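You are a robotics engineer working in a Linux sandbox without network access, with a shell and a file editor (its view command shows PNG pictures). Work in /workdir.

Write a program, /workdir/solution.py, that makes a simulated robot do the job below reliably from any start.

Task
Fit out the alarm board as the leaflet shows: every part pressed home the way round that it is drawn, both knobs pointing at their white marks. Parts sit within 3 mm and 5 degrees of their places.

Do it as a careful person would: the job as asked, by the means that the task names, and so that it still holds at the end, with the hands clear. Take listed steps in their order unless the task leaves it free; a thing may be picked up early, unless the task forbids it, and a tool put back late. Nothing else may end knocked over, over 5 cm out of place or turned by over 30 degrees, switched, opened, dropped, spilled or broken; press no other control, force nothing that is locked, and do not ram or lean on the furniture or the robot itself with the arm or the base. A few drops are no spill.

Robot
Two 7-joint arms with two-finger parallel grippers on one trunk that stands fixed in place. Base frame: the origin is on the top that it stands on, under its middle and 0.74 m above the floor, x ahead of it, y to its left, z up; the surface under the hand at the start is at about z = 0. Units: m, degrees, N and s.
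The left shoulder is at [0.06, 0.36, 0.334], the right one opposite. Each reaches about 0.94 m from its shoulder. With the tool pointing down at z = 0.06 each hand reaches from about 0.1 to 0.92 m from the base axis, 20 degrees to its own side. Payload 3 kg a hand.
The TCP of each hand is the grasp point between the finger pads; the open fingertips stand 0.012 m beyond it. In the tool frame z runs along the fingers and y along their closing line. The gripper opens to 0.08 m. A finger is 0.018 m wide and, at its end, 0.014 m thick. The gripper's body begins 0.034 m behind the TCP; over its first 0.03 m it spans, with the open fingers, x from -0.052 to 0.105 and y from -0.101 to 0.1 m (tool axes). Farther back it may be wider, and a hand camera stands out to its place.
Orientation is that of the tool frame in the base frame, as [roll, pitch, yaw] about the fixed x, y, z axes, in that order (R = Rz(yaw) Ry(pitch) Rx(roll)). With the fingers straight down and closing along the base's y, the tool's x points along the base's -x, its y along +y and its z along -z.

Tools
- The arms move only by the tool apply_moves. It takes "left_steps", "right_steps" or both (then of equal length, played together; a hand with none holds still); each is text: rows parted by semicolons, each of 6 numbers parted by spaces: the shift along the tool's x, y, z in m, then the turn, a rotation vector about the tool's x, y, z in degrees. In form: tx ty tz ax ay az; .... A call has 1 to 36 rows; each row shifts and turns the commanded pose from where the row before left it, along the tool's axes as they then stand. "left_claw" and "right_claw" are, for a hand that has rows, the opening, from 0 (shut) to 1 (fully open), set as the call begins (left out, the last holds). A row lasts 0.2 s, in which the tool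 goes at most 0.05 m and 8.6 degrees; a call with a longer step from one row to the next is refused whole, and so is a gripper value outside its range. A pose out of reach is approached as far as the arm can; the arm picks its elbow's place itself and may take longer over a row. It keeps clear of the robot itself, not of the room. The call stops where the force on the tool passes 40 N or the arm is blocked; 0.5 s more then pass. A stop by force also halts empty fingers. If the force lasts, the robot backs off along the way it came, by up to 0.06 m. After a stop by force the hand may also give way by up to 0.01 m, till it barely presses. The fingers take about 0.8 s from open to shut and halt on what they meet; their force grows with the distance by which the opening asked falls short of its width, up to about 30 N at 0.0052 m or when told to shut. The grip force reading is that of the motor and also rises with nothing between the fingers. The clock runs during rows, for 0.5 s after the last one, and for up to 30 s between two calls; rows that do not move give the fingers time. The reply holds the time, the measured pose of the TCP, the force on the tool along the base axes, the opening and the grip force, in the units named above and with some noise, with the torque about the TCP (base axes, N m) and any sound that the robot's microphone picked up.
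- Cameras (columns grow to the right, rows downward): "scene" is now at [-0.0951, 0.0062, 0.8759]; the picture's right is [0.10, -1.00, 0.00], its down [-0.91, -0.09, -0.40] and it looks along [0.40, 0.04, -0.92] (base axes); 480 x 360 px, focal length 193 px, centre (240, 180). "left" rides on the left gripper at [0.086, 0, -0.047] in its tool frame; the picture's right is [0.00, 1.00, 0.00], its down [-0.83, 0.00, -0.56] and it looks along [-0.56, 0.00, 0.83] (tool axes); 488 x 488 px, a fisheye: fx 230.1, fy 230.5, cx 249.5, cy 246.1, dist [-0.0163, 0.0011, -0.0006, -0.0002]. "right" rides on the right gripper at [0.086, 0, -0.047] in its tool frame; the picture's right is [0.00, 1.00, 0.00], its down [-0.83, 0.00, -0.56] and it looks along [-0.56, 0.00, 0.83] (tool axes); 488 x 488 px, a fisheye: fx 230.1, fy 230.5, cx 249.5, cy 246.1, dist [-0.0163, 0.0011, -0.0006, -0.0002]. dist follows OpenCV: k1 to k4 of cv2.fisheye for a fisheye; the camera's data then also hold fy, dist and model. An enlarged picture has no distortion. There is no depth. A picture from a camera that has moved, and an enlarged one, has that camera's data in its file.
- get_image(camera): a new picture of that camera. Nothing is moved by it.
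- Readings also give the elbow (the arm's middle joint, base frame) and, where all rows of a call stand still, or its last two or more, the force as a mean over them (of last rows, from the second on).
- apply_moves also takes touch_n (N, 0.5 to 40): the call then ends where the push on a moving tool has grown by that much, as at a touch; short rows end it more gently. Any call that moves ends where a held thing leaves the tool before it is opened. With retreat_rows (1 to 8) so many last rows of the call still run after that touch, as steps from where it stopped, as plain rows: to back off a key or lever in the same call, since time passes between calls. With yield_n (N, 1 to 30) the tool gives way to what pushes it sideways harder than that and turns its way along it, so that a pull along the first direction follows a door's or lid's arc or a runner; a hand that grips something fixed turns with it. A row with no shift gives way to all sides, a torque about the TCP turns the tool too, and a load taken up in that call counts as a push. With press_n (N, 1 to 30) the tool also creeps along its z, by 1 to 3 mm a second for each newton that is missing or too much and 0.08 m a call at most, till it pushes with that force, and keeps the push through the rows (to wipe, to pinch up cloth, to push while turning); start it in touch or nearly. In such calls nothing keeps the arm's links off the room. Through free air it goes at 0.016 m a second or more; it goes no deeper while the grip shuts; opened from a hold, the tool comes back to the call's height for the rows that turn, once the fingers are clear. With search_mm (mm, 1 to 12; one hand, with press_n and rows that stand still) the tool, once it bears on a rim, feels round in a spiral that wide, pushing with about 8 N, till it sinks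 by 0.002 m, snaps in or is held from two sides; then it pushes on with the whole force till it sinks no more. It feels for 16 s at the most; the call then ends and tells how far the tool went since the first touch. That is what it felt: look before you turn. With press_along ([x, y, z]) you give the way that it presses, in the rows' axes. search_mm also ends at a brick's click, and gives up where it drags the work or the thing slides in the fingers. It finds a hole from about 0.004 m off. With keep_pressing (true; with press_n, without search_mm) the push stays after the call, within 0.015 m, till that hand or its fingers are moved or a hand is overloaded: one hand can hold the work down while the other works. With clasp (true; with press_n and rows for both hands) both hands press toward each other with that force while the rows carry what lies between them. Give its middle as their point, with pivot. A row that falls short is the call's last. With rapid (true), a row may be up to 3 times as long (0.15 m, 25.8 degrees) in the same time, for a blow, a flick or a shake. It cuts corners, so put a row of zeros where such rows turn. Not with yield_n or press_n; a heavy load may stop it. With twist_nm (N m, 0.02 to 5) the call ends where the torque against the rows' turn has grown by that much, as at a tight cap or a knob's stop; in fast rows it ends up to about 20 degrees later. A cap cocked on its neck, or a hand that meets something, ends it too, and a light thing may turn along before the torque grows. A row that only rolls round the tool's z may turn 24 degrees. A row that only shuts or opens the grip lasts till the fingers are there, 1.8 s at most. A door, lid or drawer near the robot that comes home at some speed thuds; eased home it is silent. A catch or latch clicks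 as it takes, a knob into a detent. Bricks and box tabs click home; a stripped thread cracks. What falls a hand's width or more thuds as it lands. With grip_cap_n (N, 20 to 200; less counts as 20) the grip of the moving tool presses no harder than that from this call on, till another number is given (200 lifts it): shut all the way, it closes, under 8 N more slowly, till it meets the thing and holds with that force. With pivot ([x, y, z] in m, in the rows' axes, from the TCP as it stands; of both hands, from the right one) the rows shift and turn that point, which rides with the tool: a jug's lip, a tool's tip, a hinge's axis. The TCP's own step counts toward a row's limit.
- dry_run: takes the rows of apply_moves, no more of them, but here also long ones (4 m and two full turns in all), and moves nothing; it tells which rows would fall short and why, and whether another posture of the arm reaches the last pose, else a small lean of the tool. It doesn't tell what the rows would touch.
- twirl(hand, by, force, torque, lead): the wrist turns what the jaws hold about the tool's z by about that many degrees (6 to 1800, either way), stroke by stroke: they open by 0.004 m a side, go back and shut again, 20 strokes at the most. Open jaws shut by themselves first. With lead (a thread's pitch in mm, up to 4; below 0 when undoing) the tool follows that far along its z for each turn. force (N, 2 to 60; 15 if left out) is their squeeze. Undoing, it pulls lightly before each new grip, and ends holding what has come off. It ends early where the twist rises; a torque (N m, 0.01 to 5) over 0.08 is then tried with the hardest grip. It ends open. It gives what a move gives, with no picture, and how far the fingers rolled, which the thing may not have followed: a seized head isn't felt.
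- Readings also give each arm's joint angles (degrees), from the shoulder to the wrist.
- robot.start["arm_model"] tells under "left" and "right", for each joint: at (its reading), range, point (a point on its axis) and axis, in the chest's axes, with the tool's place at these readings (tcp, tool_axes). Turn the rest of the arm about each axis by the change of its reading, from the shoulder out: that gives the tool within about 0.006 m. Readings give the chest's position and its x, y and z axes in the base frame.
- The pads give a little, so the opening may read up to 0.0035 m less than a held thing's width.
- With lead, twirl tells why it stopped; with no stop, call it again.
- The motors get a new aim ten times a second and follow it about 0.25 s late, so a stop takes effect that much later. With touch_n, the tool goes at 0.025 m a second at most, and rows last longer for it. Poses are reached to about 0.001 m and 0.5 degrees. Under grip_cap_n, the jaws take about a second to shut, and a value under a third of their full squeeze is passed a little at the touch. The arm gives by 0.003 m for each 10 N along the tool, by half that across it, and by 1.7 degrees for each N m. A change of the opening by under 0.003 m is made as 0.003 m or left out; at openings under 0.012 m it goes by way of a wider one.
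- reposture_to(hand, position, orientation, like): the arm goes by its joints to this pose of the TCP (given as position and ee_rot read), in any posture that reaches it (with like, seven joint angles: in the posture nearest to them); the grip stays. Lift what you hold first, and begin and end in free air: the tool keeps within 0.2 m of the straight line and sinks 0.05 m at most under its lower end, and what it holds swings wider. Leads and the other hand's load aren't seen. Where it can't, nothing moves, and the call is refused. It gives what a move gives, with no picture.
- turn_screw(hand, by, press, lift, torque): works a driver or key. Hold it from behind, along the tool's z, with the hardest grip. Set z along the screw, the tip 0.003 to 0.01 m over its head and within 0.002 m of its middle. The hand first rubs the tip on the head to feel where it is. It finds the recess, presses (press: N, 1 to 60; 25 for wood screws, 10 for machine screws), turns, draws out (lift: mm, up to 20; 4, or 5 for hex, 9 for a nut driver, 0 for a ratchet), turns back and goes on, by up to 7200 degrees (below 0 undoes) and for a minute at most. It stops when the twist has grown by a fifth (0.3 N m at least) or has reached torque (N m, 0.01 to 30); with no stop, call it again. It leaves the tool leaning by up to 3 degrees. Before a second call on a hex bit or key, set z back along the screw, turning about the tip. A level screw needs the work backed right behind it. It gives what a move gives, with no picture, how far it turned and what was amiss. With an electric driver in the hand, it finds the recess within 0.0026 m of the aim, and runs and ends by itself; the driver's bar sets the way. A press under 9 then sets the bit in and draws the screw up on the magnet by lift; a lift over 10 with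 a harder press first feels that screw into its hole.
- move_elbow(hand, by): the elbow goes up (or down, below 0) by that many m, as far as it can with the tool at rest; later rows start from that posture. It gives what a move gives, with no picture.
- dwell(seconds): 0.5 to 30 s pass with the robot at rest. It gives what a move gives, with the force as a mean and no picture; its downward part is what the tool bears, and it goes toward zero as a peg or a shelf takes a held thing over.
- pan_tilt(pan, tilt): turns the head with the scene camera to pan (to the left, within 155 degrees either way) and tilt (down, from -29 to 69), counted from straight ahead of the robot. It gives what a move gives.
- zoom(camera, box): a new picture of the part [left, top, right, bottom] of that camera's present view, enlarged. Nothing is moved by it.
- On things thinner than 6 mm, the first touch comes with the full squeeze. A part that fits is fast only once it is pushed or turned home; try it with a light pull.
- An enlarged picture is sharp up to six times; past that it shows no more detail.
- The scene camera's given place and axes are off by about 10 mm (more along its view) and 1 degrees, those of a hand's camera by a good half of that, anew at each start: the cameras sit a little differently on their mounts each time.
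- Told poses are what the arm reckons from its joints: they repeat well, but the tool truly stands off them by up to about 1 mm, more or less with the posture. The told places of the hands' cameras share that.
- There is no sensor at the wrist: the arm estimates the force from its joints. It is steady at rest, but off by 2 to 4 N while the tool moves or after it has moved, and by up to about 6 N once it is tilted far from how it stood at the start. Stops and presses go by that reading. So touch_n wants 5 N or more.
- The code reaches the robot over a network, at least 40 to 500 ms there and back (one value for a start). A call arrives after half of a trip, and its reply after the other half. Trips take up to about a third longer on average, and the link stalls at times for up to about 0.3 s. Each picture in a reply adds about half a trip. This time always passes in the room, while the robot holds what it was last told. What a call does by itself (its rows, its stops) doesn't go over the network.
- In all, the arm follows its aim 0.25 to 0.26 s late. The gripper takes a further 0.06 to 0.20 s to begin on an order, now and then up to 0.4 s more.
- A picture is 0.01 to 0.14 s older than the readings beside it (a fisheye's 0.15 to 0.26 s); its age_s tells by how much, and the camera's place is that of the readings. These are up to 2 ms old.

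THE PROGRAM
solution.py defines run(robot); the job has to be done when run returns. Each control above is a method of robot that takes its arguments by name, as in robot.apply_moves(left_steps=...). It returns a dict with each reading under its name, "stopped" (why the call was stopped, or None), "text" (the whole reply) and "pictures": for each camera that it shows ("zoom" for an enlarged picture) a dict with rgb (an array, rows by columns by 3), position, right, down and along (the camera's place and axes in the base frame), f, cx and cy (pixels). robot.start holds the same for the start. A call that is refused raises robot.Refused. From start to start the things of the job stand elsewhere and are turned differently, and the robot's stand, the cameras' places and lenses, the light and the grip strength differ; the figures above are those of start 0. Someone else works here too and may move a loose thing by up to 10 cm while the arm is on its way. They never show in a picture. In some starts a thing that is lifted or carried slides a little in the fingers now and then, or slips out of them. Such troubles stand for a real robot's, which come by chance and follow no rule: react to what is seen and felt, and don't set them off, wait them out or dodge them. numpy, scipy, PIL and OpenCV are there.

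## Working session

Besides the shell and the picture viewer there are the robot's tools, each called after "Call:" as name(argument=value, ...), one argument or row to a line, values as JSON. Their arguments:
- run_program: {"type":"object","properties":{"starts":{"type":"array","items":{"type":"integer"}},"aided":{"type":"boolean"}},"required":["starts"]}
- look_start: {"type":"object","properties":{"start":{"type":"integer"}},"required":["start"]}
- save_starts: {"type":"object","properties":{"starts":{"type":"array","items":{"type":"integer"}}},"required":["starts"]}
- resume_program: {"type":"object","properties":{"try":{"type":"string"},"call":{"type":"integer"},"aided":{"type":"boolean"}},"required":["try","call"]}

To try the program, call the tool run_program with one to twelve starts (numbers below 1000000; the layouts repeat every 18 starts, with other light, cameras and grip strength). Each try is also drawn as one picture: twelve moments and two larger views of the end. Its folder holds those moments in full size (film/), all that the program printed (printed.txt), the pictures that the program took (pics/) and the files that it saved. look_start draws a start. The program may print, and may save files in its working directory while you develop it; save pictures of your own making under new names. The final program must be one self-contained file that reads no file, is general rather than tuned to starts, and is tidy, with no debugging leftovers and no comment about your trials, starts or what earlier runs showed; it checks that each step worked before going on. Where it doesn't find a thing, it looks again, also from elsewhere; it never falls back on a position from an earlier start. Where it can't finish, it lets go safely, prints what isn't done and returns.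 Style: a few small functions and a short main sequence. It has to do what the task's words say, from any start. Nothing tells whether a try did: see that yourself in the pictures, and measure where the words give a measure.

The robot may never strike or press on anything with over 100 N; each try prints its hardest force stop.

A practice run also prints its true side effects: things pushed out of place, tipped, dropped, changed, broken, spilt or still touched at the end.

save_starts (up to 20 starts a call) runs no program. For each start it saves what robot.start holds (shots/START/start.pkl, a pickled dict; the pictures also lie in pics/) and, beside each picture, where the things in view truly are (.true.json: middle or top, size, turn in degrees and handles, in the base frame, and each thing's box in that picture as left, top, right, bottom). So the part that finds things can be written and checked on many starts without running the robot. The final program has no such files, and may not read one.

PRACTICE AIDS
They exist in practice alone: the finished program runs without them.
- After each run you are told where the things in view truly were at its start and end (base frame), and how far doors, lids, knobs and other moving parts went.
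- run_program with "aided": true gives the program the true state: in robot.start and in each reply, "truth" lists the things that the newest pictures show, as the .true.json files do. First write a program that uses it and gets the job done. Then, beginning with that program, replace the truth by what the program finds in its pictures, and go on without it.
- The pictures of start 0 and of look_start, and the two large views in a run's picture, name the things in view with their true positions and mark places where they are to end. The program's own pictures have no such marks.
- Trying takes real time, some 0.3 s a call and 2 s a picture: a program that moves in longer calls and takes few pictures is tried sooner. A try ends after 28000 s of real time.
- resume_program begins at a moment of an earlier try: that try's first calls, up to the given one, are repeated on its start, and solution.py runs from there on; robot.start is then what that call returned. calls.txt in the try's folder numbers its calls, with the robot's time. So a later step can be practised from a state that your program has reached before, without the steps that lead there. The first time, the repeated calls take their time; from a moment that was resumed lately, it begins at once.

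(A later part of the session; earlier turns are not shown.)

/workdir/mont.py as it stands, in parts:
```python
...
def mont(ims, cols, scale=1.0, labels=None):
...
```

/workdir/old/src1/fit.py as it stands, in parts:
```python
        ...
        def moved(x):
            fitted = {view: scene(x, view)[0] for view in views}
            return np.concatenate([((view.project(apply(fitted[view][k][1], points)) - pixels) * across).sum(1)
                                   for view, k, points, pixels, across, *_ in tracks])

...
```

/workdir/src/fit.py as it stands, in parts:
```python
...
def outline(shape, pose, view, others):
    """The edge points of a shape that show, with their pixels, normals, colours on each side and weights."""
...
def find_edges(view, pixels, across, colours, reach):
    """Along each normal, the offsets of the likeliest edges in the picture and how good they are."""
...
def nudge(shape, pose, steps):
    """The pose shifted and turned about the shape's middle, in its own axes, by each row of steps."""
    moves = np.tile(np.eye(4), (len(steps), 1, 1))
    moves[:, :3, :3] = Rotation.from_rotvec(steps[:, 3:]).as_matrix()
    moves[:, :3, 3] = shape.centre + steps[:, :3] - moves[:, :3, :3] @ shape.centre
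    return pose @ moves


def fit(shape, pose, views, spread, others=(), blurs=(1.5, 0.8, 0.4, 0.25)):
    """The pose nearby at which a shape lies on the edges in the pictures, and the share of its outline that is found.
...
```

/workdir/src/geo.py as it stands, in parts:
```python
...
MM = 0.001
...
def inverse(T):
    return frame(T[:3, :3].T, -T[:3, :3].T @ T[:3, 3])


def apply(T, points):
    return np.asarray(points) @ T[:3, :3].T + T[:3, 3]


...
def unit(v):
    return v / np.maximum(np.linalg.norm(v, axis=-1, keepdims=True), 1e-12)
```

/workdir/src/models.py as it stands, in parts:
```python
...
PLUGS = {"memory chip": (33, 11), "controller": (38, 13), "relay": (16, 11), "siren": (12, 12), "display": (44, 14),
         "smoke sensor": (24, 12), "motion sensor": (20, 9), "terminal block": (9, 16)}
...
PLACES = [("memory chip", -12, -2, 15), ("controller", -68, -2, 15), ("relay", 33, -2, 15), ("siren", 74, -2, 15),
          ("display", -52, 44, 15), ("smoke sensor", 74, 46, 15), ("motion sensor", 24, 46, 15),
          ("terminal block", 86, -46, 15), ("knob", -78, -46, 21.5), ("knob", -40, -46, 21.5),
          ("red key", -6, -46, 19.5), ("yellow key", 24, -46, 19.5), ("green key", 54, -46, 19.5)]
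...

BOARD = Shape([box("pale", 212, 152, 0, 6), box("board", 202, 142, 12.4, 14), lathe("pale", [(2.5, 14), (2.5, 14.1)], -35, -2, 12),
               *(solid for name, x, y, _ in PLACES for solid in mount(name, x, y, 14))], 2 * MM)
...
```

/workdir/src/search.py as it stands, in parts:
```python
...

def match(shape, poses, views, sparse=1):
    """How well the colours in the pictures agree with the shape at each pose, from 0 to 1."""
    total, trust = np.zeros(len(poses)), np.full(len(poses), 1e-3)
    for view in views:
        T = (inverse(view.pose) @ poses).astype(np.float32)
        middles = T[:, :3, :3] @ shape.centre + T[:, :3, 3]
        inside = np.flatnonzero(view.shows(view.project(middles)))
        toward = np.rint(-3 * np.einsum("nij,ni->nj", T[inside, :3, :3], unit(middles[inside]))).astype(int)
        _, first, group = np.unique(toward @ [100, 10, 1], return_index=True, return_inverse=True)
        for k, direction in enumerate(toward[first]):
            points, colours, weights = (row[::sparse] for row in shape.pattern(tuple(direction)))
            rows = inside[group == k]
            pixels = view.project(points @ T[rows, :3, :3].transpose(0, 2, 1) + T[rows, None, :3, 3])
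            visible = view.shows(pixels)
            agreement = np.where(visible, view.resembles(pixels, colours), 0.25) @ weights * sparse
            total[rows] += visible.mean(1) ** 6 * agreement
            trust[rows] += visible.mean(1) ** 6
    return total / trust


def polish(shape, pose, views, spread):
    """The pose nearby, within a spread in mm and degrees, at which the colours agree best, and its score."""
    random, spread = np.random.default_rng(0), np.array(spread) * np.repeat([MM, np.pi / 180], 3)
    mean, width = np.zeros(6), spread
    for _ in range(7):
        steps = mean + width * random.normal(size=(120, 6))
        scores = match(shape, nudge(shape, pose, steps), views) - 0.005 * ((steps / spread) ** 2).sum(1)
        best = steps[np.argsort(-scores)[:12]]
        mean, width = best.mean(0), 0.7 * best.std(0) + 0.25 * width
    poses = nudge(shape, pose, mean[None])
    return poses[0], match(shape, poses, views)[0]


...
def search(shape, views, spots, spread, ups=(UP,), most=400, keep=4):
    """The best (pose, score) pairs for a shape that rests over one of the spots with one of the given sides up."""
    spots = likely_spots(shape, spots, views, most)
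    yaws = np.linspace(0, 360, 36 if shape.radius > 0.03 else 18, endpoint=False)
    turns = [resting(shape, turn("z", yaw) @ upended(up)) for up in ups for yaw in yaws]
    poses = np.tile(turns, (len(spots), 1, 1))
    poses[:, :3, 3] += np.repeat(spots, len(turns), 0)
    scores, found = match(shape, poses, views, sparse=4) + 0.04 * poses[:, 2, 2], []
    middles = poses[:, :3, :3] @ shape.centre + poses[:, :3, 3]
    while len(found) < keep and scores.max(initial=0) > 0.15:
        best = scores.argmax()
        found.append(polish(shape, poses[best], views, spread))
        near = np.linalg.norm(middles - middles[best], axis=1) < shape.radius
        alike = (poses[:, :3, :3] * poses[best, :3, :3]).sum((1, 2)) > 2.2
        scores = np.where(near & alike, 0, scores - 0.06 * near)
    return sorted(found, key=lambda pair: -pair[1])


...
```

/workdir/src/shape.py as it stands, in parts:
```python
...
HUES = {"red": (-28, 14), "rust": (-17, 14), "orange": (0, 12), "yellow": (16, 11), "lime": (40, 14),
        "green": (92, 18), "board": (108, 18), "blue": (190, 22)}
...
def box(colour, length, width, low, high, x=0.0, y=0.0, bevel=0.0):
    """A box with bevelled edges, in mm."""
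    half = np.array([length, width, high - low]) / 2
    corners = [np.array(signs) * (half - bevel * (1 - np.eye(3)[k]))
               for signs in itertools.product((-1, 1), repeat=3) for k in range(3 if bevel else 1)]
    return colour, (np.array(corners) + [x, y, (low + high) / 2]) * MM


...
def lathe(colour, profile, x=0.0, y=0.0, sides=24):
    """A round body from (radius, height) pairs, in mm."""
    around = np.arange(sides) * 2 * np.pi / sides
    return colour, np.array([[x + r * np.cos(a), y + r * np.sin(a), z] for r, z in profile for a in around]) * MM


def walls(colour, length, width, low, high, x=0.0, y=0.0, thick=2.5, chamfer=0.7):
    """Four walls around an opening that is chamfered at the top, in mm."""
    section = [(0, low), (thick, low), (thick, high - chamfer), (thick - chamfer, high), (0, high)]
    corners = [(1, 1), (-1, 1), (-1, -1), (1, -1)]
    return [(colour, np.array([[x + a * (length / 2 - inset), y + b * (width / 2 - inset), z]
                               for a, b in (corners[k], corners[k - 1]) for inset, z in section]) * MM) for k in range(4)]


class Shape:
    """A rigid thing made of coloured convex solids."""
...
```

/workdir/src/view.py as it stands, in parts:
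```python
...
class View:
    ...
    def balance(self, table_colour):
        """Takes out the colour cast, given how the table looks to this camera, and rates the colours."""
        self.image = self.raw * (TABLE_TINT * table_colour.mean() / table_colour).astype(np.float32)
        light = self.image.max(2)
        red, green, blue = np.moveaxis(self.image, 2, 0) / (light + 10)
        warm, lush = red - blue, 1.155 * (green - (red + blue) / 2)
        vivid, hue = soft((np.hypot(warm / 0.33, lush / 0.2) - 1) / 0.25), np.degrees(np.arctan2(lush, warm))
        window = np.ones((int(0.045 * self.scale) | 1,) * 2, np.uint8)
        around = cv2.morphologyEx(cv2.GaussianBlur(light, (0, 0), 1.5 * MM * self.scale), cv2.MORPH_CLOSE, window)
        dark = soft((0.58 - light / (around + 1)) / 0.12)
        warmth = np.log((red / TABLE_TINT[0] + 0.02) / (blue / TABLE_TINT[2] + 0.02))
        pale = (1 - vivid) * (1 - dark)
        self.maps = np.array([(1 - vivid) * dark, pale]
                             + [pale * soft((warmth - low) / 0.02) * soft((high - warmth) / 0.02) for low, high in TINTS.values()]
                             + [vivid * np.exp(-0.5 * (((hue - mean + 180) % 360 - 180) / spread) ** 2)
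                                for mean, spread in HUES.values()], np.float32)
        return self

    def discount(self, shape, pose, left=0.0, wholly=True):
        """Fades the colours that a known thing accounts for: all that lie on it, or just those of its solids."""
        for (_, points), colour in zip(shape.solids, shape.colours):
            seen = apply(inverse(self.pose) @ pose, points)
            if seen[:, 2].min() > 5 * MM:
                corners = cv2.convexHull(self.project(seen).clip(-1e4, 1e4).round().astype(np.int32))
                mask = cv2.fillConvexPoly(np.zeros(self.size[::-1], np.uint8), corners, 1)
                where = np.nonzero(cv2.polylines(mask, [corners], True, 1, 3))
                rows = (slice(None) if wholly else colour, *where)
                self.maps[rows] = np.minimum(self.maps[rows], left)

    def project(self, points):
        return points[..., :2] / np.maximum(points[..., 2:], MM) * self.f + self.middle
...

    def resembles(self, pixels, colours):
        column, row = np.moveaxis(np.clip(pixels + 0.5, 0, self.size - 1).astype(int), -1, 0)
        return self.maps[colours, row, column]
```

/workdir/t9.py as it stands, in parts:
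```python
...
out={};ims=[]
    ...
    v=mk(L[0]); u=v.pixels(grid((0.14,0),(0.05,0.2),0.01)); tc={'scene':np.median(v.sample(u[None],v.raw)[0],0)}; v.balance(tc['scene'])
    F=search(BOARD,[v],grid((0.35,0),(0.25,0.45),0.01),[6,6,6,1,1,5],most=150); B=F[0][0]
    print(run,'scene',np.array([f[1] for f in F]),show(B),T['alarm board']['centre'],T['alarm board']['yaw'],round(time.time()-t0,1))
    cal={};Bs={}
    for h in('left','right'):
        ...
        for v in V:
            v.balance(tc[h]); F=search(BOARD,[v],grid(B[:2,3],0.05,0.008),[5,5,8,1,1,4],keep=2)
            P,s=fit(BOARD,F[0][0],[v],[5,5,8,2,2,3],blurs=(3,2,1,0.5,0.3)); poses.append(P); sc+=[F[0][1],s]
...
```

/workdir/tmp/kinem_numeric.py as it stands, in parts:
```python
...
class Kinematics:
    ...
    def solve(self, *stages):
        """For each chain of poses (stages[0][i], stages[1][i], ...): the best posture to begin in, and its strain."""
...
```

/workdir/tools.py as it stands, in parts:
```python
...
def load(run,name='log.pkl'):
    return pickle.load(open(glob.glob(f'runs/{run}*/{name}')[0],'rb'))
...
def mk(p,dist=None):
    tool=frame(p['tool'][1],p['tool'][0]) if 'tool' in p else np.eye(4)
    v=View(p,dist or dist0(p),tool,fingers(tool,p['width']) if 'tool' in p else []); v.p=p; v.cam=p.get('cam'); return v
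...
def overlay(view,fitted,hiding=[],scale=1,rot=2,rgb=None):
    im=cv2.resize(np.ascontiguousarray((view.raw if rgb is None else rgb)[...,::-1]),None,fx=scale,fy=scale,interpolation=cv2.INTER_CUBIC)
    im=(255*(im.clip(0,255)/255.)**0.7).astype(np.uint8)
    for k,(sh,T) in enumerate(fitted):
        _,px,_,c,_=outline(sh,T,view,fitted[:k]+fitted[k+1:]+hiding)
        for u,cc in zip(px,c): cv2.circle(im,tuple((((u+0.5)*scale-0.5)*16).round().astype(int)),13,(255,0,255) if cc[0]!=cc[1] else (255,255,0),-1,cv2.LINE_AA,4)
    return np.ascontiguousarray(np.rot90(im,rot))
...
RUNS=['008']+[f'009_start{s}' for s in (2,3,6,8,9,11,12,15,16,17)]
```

View /workdir/tmp/a.png

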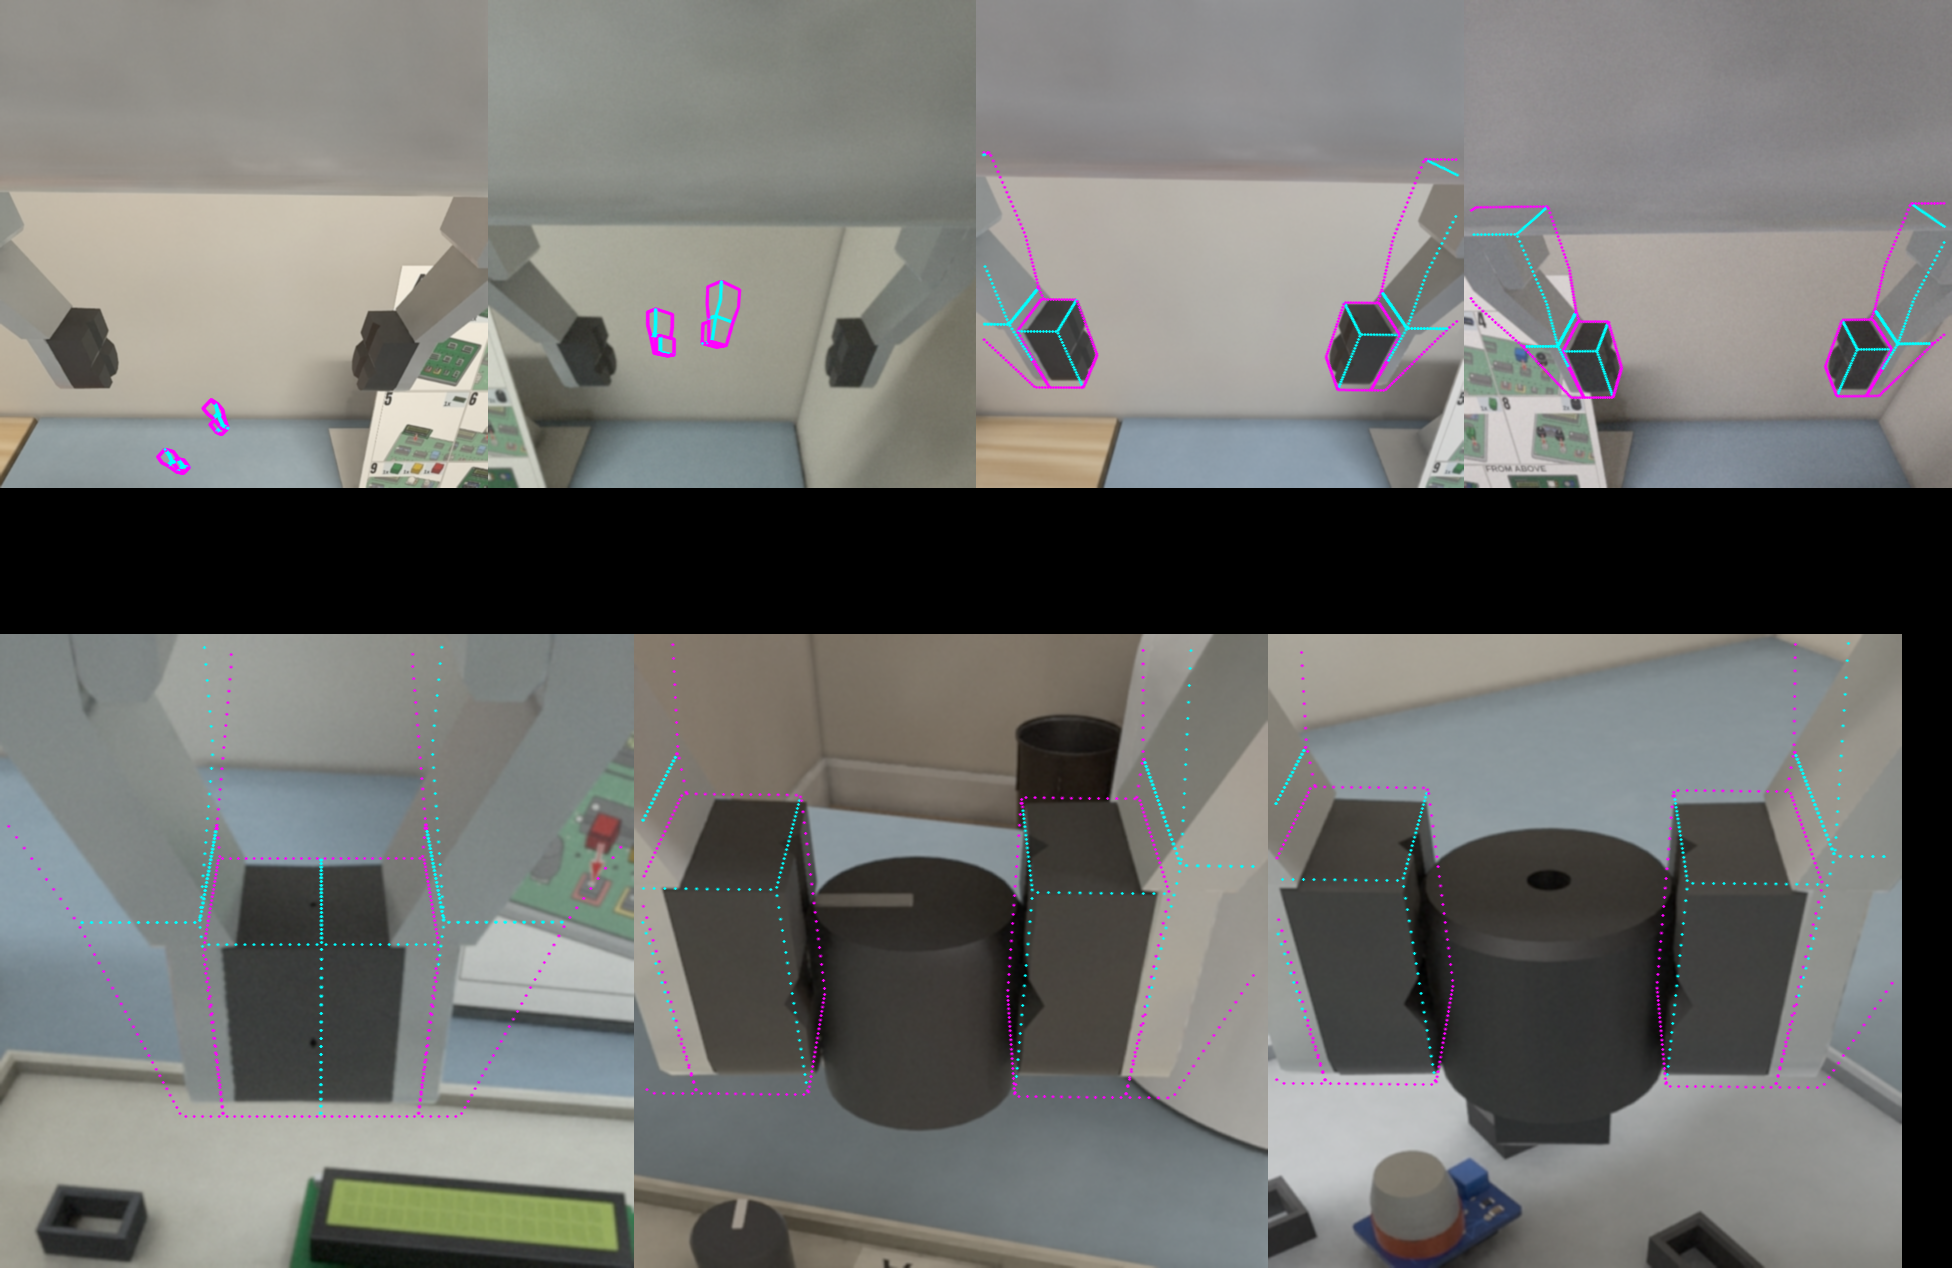

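```bash
cd /workdir && python3 - <<'E'
s=open('src/view.py').read()
s=s.replace('''                                for mean, spread in HUES.values()], np.float32)
        return self''','''                                for mean, spread in HUES.values()], np.float32)
        self.levels = {}
        return self''')
s=s.replace('''                self.maps[rows] = np.minimum(self.maps[rows], left)
''','''                self.maps[rows] = np.minimum(self.maps[rows], left)
        self.levels = {}
''')
s=s[:s.index('    def resembles')]+'''    def resembles(self, pixels, colours, blur=0.0):
        """How much pixels resemble colours, in the picture blurred by about that many metres."""
        level = 2 ** int(np.log2(max(1, blur * self.scale)))
        if level not in self.levels:
            self.levels[level] = self.maps if level == 1 else np.array([cv2.GaussianBlur(cv2.resize(
                layer, None, fx=1 / level, fy=1 / level, interpolation=cv2.INTER_AREA), (0, 0), 0.8) for layer in self.maps])
        maps = self.levels[level]
        column, row = np.moveaxis(((pixels + 0.5) / level).clip(0, np.array(maps.shape[:0:-1]) - 1).astype(int), -1, 0)
        return maps[colours, row, column]
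'''
open('src/view.py','w').write(s)
s=open('src/search.py').read()
s=s.replace("def match(shape, poses, views, sparse=1):","def match(shape, poses, views, blur=0.0, sparse=1):").replace("view.resembles(pixels, colours), 0.25)","view.resembles(pixels, colours, blur), 0.25)")
s=s.replace('''    for _ in range(7):
        steps = mean + width * random.normal(size=(120, 6))
        scores = match(shape, nudge(shape, pose, steps), views) -''','''    for _ in range(8):
        steps = mean + width * random.normal(size=(120, 6))
        scores = match(shape, nudge(shape, pose, steps), views, blur=width[:3].mean()) -''')
s=s.replace("match(shape, poses, views, sparse=4)","match(shape, poses, views, blur=spread[0] * MM, sparse=3)").replace("scores.max(initial=0) > 0.15","scores.max(initial=0) > 0.1")
open('src/search.py','w').write(s)
s=open('t9.py').read()
s=s.replace("[6,6,6,1,1,5],most=150","[8,8,6,1,1,5],most=150").replace("[5,5,8,1,1,4],keep=2","[7,7,8,1,1,5],keep=3")
s=s.replace("    cal={};Bs={}","""    v=mk(L[1]).balance(tc['scene']); 
    cal={};Bs={}""")
open('t9.py','w').write(s)
E
python3 t9.py | cut -c1-170
```

```text
008 scene [0.57 0.28 0.28 0.23] (array([310.4, 114.9,   4.6]), array([-0.7, -0.4, 96.8])) [0.312, 0.139, 0.016] 96.0 0.4
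   left [0.69 0.78 0.59 0.75 0.61 0.85] rms 0.05 [311.6 139.5] 95.5 pads [-2.   0.2  0.9] 0.54 1.7
   right [0.68 0.69 0.6  0.74 0.59 0.66 0.62 0.71] rms 0.13 [311.7 140. ] 95.5 pads [-1.7 -0.1  0.8] 0.47 3.1
009_start2 scene [0.42 0.35 0.26 0.24] (array([353.3, -89.5,   0.7]), array([ -0.6,   1. , -81.7])) [0.335, -0.08, 0.016] -88.0 0.3
   left [0.64 0.76 0.56 0.82 0.52 0.75 0.65 0.79] rms 0.07 [334.1 -79.9] -88.0 pads [-2.  -0.4  1.2] 0.49 1.8
   right [0.61 0.76 0.6  0.8  0.59 0.74 0.64 0.79] rms 0.10 [333.6 -79.9] -87.5 pads [-0.7  0.7  0.8] 0.52 3.3
009_start3 scene [0.49 0.4  0.26 0.18] (array([327. ,   0.2,   1.7]), array([ -0. ,  -0.3, -80.5])) [0.334, 0.016, 0.016] -81.0 0.3
   left [0.68 0.78 0.57 0.81 0.59 0.79 0.63 0.84] rms 0.17 [334.3  16.7] -80.6 pads [-2.7  0.7  1.1] 0.51 1.8
   right [0.65 0.78 0.58 0.81 0.59 0.79 0.64 0.8 ] rms 0.19 [334.6  17.6] -80.7 pads [-2.9  1.2  0.8] 0.53 3.2
009_start6 scene [0.53 0.28 0.24 0.22] (array([388.8,  86.7,   4. ]), array([-0.3, -0.1, 94. ])) [0.383, 0.089, 0.016] 94.0 0.3
   left [0.68 0.75 0.62 0.76 0.59 0.73 0.63 0.83] rms 0.10 [381.9  89.8] 93.8 pads [-2.   0.6  1.6] 0.53 1.7
   right [0.31 0.11 0.63 0.73 0.58 0.69 0.63 0.78] rms 83.57 [382.   89.1] 94.3 pads [-1.1  1.3  0.6] 0.46 3.6
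009_start8 scene [0.39 0.36 0.2 ] (array([ 336. , -160.1,    4.3]), array([ -0.6,   1.1, -91.2])) [0.357, -0.155, 0.016] -100.0 0.2
   left [0.64 0.76 0.57 0.78 0.59 0.81 0.65 0.78] rms 0.16 [ 357.1 -154.9] -99.7 pads [-2.9  0.1  1. ] 0.48 1.7
   right [0.65 0.77 0.58 0.82 0.6  0.72 0.63 0.81] rms 0.22 [ 357.7 -154.8] -100.2 pads [-3.2  0.3  1.1] 0.54 3.2
009_start9 scene [0.51 0.45 0.27 0.2 ] (array([258.4,  37.7,   0.8]), array([ -0.4,   0.1, -30.7])) [0.265, 0.034, 0.016] -32.0 0.3
   left [0.67 0.79 0.6  0.79 0.64 0.79 0.63 0.79] rms 0.15 [264.5  34.2] -31.9 pads [-2.  -0.3  1.1] 0.54 1.8
   right [0.68 0.77 0.59 0.79 0.59 0.79 0.55 0.83] rms 0.13 [265.5  34.6] -31.9 pads [-2.1  0.1  1. ] 0.46 3.3
009_start11 scene [0.47 0.35 0.24 0.23] (array([310. , -61.8,   0.8]), array([ -0.7,  -0. , -89.7])) [0.315, -0.07, 0.016] -90.0 0.3
   left [0.67 0.78 0.59 0.83 0.55 0.77 0.64 0.8 ] rms 0.10 [315.8 -69.4] -89.7 pads [-2.7 -0.3  1.2] 0.52 1.8
   right [0.62 0.72 0.58 0.79 0.58 0.69 0.62 0.71] rms 0.17 [315.5 -70.1] -89.3 pads [-3.3  0.3  1.2] 0.47 3.3
009_start12 scene [0.37 0.29 0.22 0.22] (array([279.5,  63.4,   3.5]), array([  0. ,   0.4, 167.3])) [0.26, 0.02, 0.016] -10.0 0.3
   left [0.66 0.79 0.59 0.8  0.63 0.77 0.58 0.82] rms 0.19 [259.9  19.8] -10.4 pads [-2.3 -0.9  1.2] 0.53 1.7
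   right [0.69 0.76 0.6  0.76 0.56 0.73 0.6  0.72] rms 0.19 [259.5  18.6] -10.5 pads [-2.3 -1.1  1.3] 0.47 3.1
009_start15 scene [0.56 0.37 0.23 0.2 ] (array([264. , -11.9,  -1.7]), array([ -0. ,   0.1, -12.2])) [0.252, -0.004, 0.016] -12.0 0.3
   left [0.63 0.76 0.62 0.76 0.62 0.72 0.62 0.77] rms 0.20 [252.3  -4.1] -12.2 pads [-2.6 -0.4  1.5] 0.48 1.9
   right [0.67 0.78 0.59 0.79 0.58 0.76 0.6  0.74] rms 0.16 [252.3  -4.8] -12.5 pads [-2.7 -0.7  1.4] 0.5 3.4
009_start16 scene [0.58 0.29 0.26 0.23] (array([346.9, 158.6,   3.1]), array([  0.6,  -0. , 179.9])) [0.352, 0.152, 0.016] -180.0 0.3
   left [0.66 0.76 0.47 0.69 0.58 0.8  0.59 0.75] rms 0.17 [353.1 151.4] 179.9 pads [-2.3 -0.9  2.3] 0.52 1.7
   right [0.67 0.76 0.61 0.71 0.64 0.74 0.6  0.76] rms 0.14 [352.8 151.2] -179.9 pads [-2.3 -1.5  1.1] 0.49 3.2
009_start17 scene [0.51 0.28 0.27 0.25] (array([ 340.2, -183.5,    8.7]), array([  0.2,  -0.2, -81.5])) [0.329, -0.171, 0.016] -81.0 0.3
   left [0.66 0.77 0.56 0.78 0.61 0.75 0.63 0.8 ] rms 0.20 [ 328.3 -170.8] -80.6 pads [-1.8 -0.   0.9] 0.49 1.8
   right [0.64 0.76 0.65 0.77] rms 0.07 [ 328.2 -171. ] -80.9 pads [-0.7  0.6  1.6] 0.49 2.6
```

```bash
cd /workdir && python3 - <<'E'
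s=open('src/search.py').read()
a=s.index("    mean, width = np.zeros(6), spread"); b=s.index("    poses = nudge(shape, pose, mean[None])")
s=s[:a]+'''    mean = np.zeros(6)
    for width in np.geomspace(spread, 0.1 * spread, 12):
        steps = mean + width * random.normal(size=(160, 6))
        scores = match(shape, nudge(shape, pose, steps), views, blur=width[0]) - 0.003 * ((steps / spread) ** 2).sum(1)
        mean = steps[np.argsort(-scores)[:8]].mean(0)
'''+s[b:]
open('src/search.py','w').write(s)
E
cat > t10.py <<'E'
from tools import *
C=pickle.load(open('tmp/cals.pkl','rb'))
ims=[]
for run,i in (('009_start12',10),('009_start3',18)):
    L=load(run); cal,tc,Bs=C[run]; p=L[i]; v=mk(p).balance(tc[p['cam']]); v.pose=v.tool@cal[v.cam]@inverse(v.tool)@v.told
    P,s=fit(BOARD,Bs[v.cam],[v],[2,2,2,1,1,1]); ims.append(overlay(v,[(BOARD,P)],scale=3)[330:1200,150:1300])
cv2.imwrite('tmp/a.png',mont(ims,1,1))
E
python3 t10.py
```

```text
(no output)
```

View /workdir/tmp/a.png

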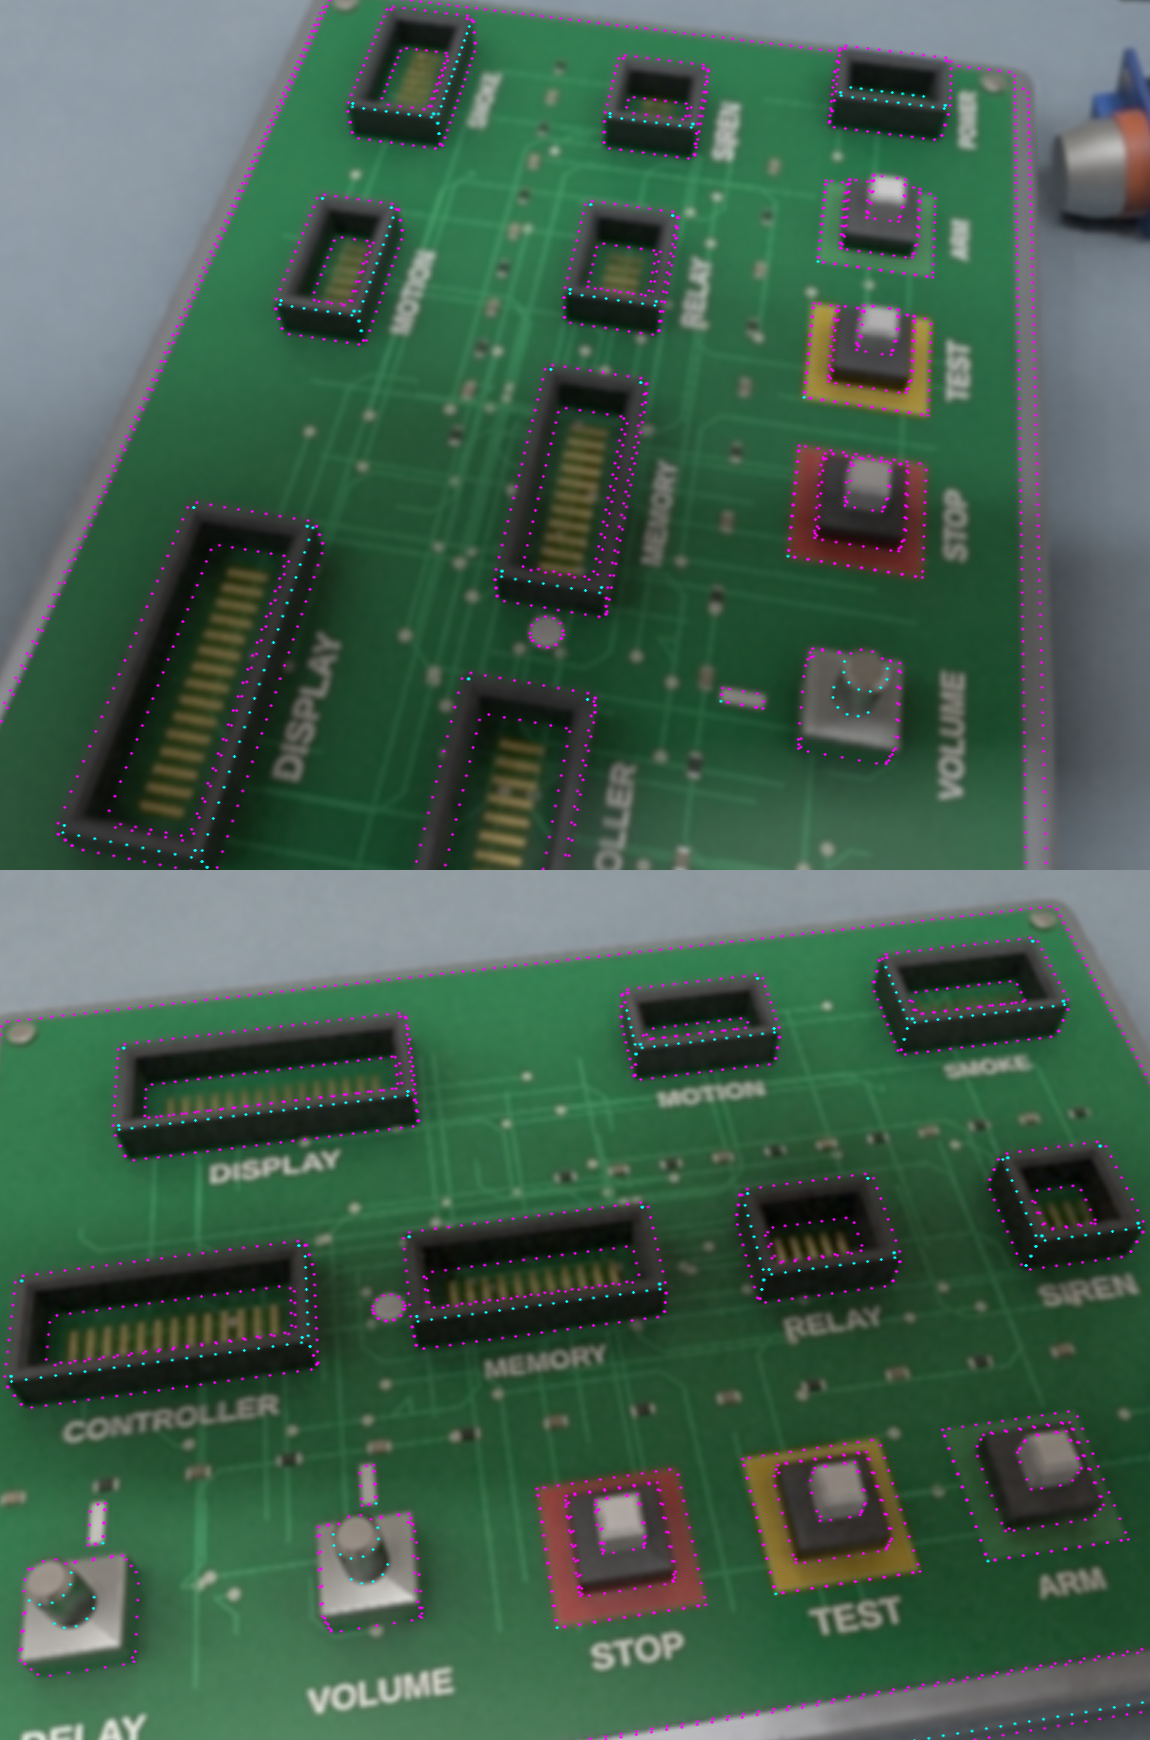

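```bash
cd /workdir && cat >> tools.py <<'E'
def dimfit(spec,dims,free,views,poses,spread,blurs=(1,0.6,0.4,0.3,0.25),step=0.8*MM,dimsd=1.0,others=None,aspect=False):
    """dims shared, one pose per view (spread in mm, deg). spec(dims,view)->solids"""
    dims=dict(dims); poses=list(poses); prior=(np.array(spread)*np.repeat([MM,np.pi/180],3))**-2.; moved=np.zeros((len(views),6)); nf=len(free)+aspect
    for blur in blurs:
        rows=[];cache={}
        for vi,(v,pose) in enumerate(zip(views,poses)):
            solids=spec(dims,v); key=np.concatenate([s[1] for s in solids]).round(5).tobytes()
            if key not in cache:
                sh=Shape(solids,step); E=sh.edges
                dV=[np.concatenate([s[1] for s in spec({**dims,k:dims[k]+1e-3},v)])-sh.corners for k in free]
                starts=np.cumsum([0]+[len(s[1]) for s in solids]); cnt=[len(Shape([s_],step).edges) for s_ in solids]
                IA=[];IB=[];TT=[]; o=0
                for si,m in enumerate(cnt):
                    P=solids[si][1]; e=E[o:o+m]; o+=m
                    d=unit(e[:,1]); rel=P[None]-e[:,None,0]; t=(rel*d[:,None]).sum(2); off=np.linalg.norm(rel-t[...,None]*d[:,None],axis=2)
                    a=np.where((off<1e-8)&(t<0),t,-9).argmax(1); b=np.where((off<1e-8)&(t>0),t,9).argmin(1)
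                    ta=t[np.arange(m),a]; tb=t[np.arange(m),b]
                    IA+=list(a+starts[si]); IB+=list(b+starts[si]); TT+=list(-ta/(tb-ta))
                IA,IB,TT=map(np.array,(IA,IB,TT))
                cache[key]=sh,np.array([(d[IA]*(1-TT[:,None])+d[IB]*TT[:,None])/1e-3 for d in dV])
            sh,dE=cache[key]
            idx,px,ac,col,w=outline(sh,pose,v,others[vi] if others else [])
            if not len(idx): rows.append(None); continue
            T=inverse(v.pose)@pose; P=sh.edges[idx,0]; width=max(blur*MM*v.scale,1.)
            sl=np.c_[ac*v.f,(ac*(v.middle-px)).sum(1)]/apply(T,P)[:,2:]@T[:3,:3]
            o,q=find_edges(v,px,ac,col,int(2.5*width)+3)
            Jd=np.einsum('knj,nj->nk',dE[:,idx],sl) if len(free) else np.zeros((len(idx),0))
            if aspect: Jd=np.c_[Jd,0.01*ac[:,1]*(px[:,1]-v.middle[1])]
            rows.append((np.c_[sl,np.cross(P-sh.centre,sl)]/width,Jd/width,o/width,q,w,sh,col[:,0]!=col[:,1]))
        y=np.zeros(nf); xs=np.zeros((len(views),6))
        for width in np.geomspace(1,0.65,8):
            H=np.eye(nf)/dimsd**2; g=-y/dimsd**2; back=[]; fnd=[]
            for vi,r in enumerate(rows):
                if r is None: back.append(None); continue
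                Jp,Jd,o,q,w,_,bd=r; miss=o-(Jp@xs[vi]+Jd@y)[:,None]; m=q*np.exp(-0.5*(miss/width)**2)
                s=m/(m.sum(1,keepdims=True)+0.08)*w[:,None]/(3*width)**2; S=s.sum(1); e=(s*miss).sum(1)
                A=np.linalg.inv((Jp.T*S)@Jp+np.diag(prior)); Bm=(Jp.T*S)@Jd; gp=Jp.T@e-prior*(moved[vi]+xs[vi])
                H+=(Jd.T*S)@Jd-Bm.T@A@Bm; g+=Jd.T@e-Bm.T@A@gp; back.append((A,Bm,gp))
                near=(q*np.exp(-0.5*miss**2)).max(1); fnd.append(np.average(1.1*near/(near+.1),weights=w*bd+1e-9))
            dy=np.linalg.solve(H,g) if nf else y; y=y+dy
            for vi,b in enumerate(back):
                if b: xs[vi]+=b[0]@(b[2]-b[1]@dy)
        for vi,r in enumerate(rows):
            if r: poses[vi]=nudge(r[5],poses[vi],xs[vi][None])[0]
        moved+=xs
        for k,d in zip(free,y): dims[k]+=d
    sd=np.sqrt(np.diag(np.linalg.inv(H))) if nf else []
    print('found %.2f'%np.mean(fnd),' '.join(f'{k}={dims[k]:.2f}'+(f'({s:.2f})' if s>0.1 else '') for k,s in zip(free,sd)),'aspect%% %.3f'%y[-1] if aspect else '')
    return dims,poses
def calibrated(run,tag,dist=None,C={}):
    if not C: C.update(pickle.load(open('tmp/cals.pkl','rb')))
    cal,tc,Bs=C[run]; out=[]
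    for p in load(run):
        if p['tag']==tag:
            v=mk(p,dist).balance(tc[p['cam']]); v.run=run
            if v.cam in cal: v.pose=v.tool@cal[v.cam]@inverse(v.tool)@v.told
            v.B=Bs.get(v.cam,Bs['left']); out.append(v)
    return out
E
sed -i 's/box("pale", 212, 152, 0, 6)/box("pale", 212, 152, 0, 12.4, bevel=1.2)/' src/models.py
python3 t9.py | cut -c1-150 | awk '/scene/{print substr($0,1,40)} /rms/{print}' | head -40
cat > t11.py <<'E'
from tools import *
V=[v for run in RUNS[:9] for v in calibrated(run,'board')[1::2]]
d=dict(BL=212.,BW=152.,bz=12.4,bv=1.2,PL=202.,PW=142.,zs=8.,pad=20.3,kb=13.1,kz=19.,kt=24.3,ks=5.8,pb=12.4,pz=21.5,st=30.3,so=5.4,my=14.5,y3=-46.,y1=44.,y1b=46.,y2=-2.,xt=86.,xc=-68.)
def spec(d,v):
    s=[box('pale',d['BL'],d['BW'],0,d['bz'],bevel=d['bv']),box('board',d['PL'],d['PW'],12.4,14),lathe("pale", [(2.5, 14), (2.5, 14.1)], -35, -2, 12)]
    for n,x,y,_ in PLACES:
        y={-46:d['y3'],44:d['y1'],46:d['y1b'],-2:d['y2']}[y]; x={86:d['xt'],-68:d['xc']}.get(x,x)
        if n in PLUGS: s+=walls('black',PLUGS[n][0]+d['so'],PLUGS[n][1]+d['so'],14,14+d['zs'],x,y)
        elif n=='knob': s+=[box('pale',d['pb'],d['pb'],14,d['pz'],x,y,.3),lathe('pale',[(3,d['pz']),(3,d['st'])],x,y,12),box('pale',2,6,14,14.1,x,y+d['my'])]
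        else: s+=[box(n.split()[0],d['pad'],d['pad'],14,14.1,x,y),box('black',d['kb'],d['kb'],14,d['kz'],x,y,.3),box('pale',d['ks'],d['ks'],d['kz'],d['kt'],x,y,.2)]
    return s
d,P=dimfit(spec,d,[k for k in d if k not in('y2',)],V,[v.B for v in V],[2,2,2,1,1,1],step=2*MM,blurs=(1.5,1,.6,.4,.3),aspect=True)
E
python3 t11.py
```

```text
008 scene [0.54 0.27 0.25] (array([308.6
   left [0.8  0.83 0.65 0.81 0.72 0.87] rms 0.07 [311.6 139.5] 95.5 pads [-2.2 -0.   0.9] 0.54 2.0
   right [0.77 0.77 0.7  0.71 0.64 0.7  0.72 0.75] rms 0.11 [311.8 140. ] 95.4 pads [-1.7  0.1  1.1] 0.47 3.8
009_start2 scene [0.53 0.4  0.3  0.27] (
   left [0.75 0.83 0.68 0.79 0.58 0.8  0.71 0.83] rms 0.10 [334.1 -80. ] -87.7 pads [-2.2 -0.2  1.4] 0.49 2.1
   right [0.74 0.83 0.73 0.79 0.38 0.38 0.73 0.82] rms 5.70 [334.5 -81. ] -87.6 pads [-1.8 -3.3  1.9] 0.46 3.9
009_start3 scene [0.56 0.42 0.29 0.26] (
   left [0.77 0.85 0.66 0.81 0.64 0.82 0.73 0.84] rms 0.14 [334.3  16.7] -80.3 pads [-2.9  0.7  1.2] 0.5 2.2
   right [0.75 0.84 0.7  0.82 0.64 0.78 0.73 0.84] rms 0.24 [334.8  17.7] -80.3 pads [-3.7  0.3  0.4] 0.53 3.9
009_start6 scene [0.55 0.27 0.26 0.22] (
   left [0.78 0.8  0.73 0.75 0.67 0.78 0.74 0.84] rms 0.10 [382.1  89.7] 93.5 pads [-1.9  0.1  1.7] 0.49 2.2
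   right [0.77 0.77 0.75 0.71 0.64 0.72 0.73 0.81] rms 0.25 [382.1  89.3] 93.5 pads [-0.7  0.1  0.6] 0.45 4.0
009_start8 scene [0.54 0.4  0.27 0.25] (
   left [0.74 0.82 0.69 0.78 0.62 0.8  0.71 0.81] rms 0.13 [ 357.1 -155. ] -99.4 pads [-2.8  0.2  1.2] 0.46 2.1
   right [0.75 0.85 0.68 0.81 0.61 0.75 0.71 0.8 ] rms 0.25 [ 357.7 -154.7] -100.1 pads [-3.6 -0.6  0.9] 0.53 3.9
009_start9 scene [0.52 0.43 0.27 0.26] (
   left [0.75 0.82 0.66 0.77 0.74 0.78 0.67 0.77] rms 0.07 [264.5  34.3] -31.2 pads [-2.4 -0.2  1.4] 0.52 2.2
   right [0.77 0.83 0.66 0.78 0.69 0.78 0.72 0.81] rms 0.05 [265.5  34.5] -31.0 pads [-3.1  1.4  1. ] 0.53 4.0
009_start11 scene [0.54 0.41 0.3  0.26] 
   left [0.78 0.84 0.68 0.8  0.6  0.82 0.73 0.83] rms 0.11 [315.8 -69.4] -89.6 pads [-3.  -0.1  1.2] 0.52 2.2
   right [0.73 0.8  0.67 0.75 0.66 0.74 0.7  0.74] rms 0.23 [315.6 -70. ] -89.0 pads [-4.  -0.5  0.8] 0.47 4.0
009_start12 scene [0.52 0.27 0.25 0.24] 
   left [0.77 0.82 0.6  0.8  0.71 0.77 0.68 0.8 ] rms 0.11 [259.9  19.8] -9.6 pads [-3.   0.1  1.3] 0.49 2.2
   right [0.78 0.8  0.63 0.8  0.65 0.74 0.67 0.79] rms 0.12 [259.5  18.5] -9.9 pads [-2.4 -0.4  0.5] 0.5 3.9
009_start15 scene [0.56 0.48 0.29 0.27] 
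   left [0.74 0.79 0.61 0.77 0.74 0.73 0.72 0.75] rms 0.08 [252.2  -4.2] -11.8 pads [-2.9 -0.3  1.5] 0.46 2.2
   right [0.77 0.82 0.61 0.8  0.69 0.78 0.71 0.81] rms 0.07 [252.2  -4.9] -11.8 pads [-2.7  0.1  0.7] 0.48 4.1
009_start16 scene [0.59 0.46 0.27 0.25] 
   left [0.76 0.8  0.6  0.76 0.69 0.78 0.61 0.81] rms 0.14 [353.  151.3] -179.8 pads [-2.6 -1.2  2.4] 0.54 2.3
   right [0.73 0.8  0.63 0.77 0.71 0.73 0.64 0.8 ] rms 0.11 [352.8 151.1] -179.9 pads [-2.4 -1.5  1. ] 0.49 4.1
009_start17 scene [0.49 0.28 0.26 0.25] 
   left [0.77 0.84 0.65 0.78 0.64 0.78 0.72 0.82] rms 0.20 [ 328.2 -171.1] -80.0 pads [-1.9  0.8  1.7] 0.47 2.3
   right [0.74 0.83 0.71 0.8 ] rms 0.08 [ 328.2 -171. ] -80.9 pads [-1.1  0.4  1.2] 0.5 3.3
found 0.79 BL=199.82(0.27) BW=140.13(0.27) bz=7.92(0.13) bv=-4.93(0.13) PL=202.04 PW=142.24 zs=7.94 pad=20.28 kb=13.12 kz=19.12 kt=24.24(0.10) ks=5.86 pb=12.62 pz=21.56(0.10) st=30.18(0.12) so=5.40 my=14.49 y3=-45.96 y1=44.11 y1b=46.10 xt=86.02 xc=-67.99 aspect% -0.012
```

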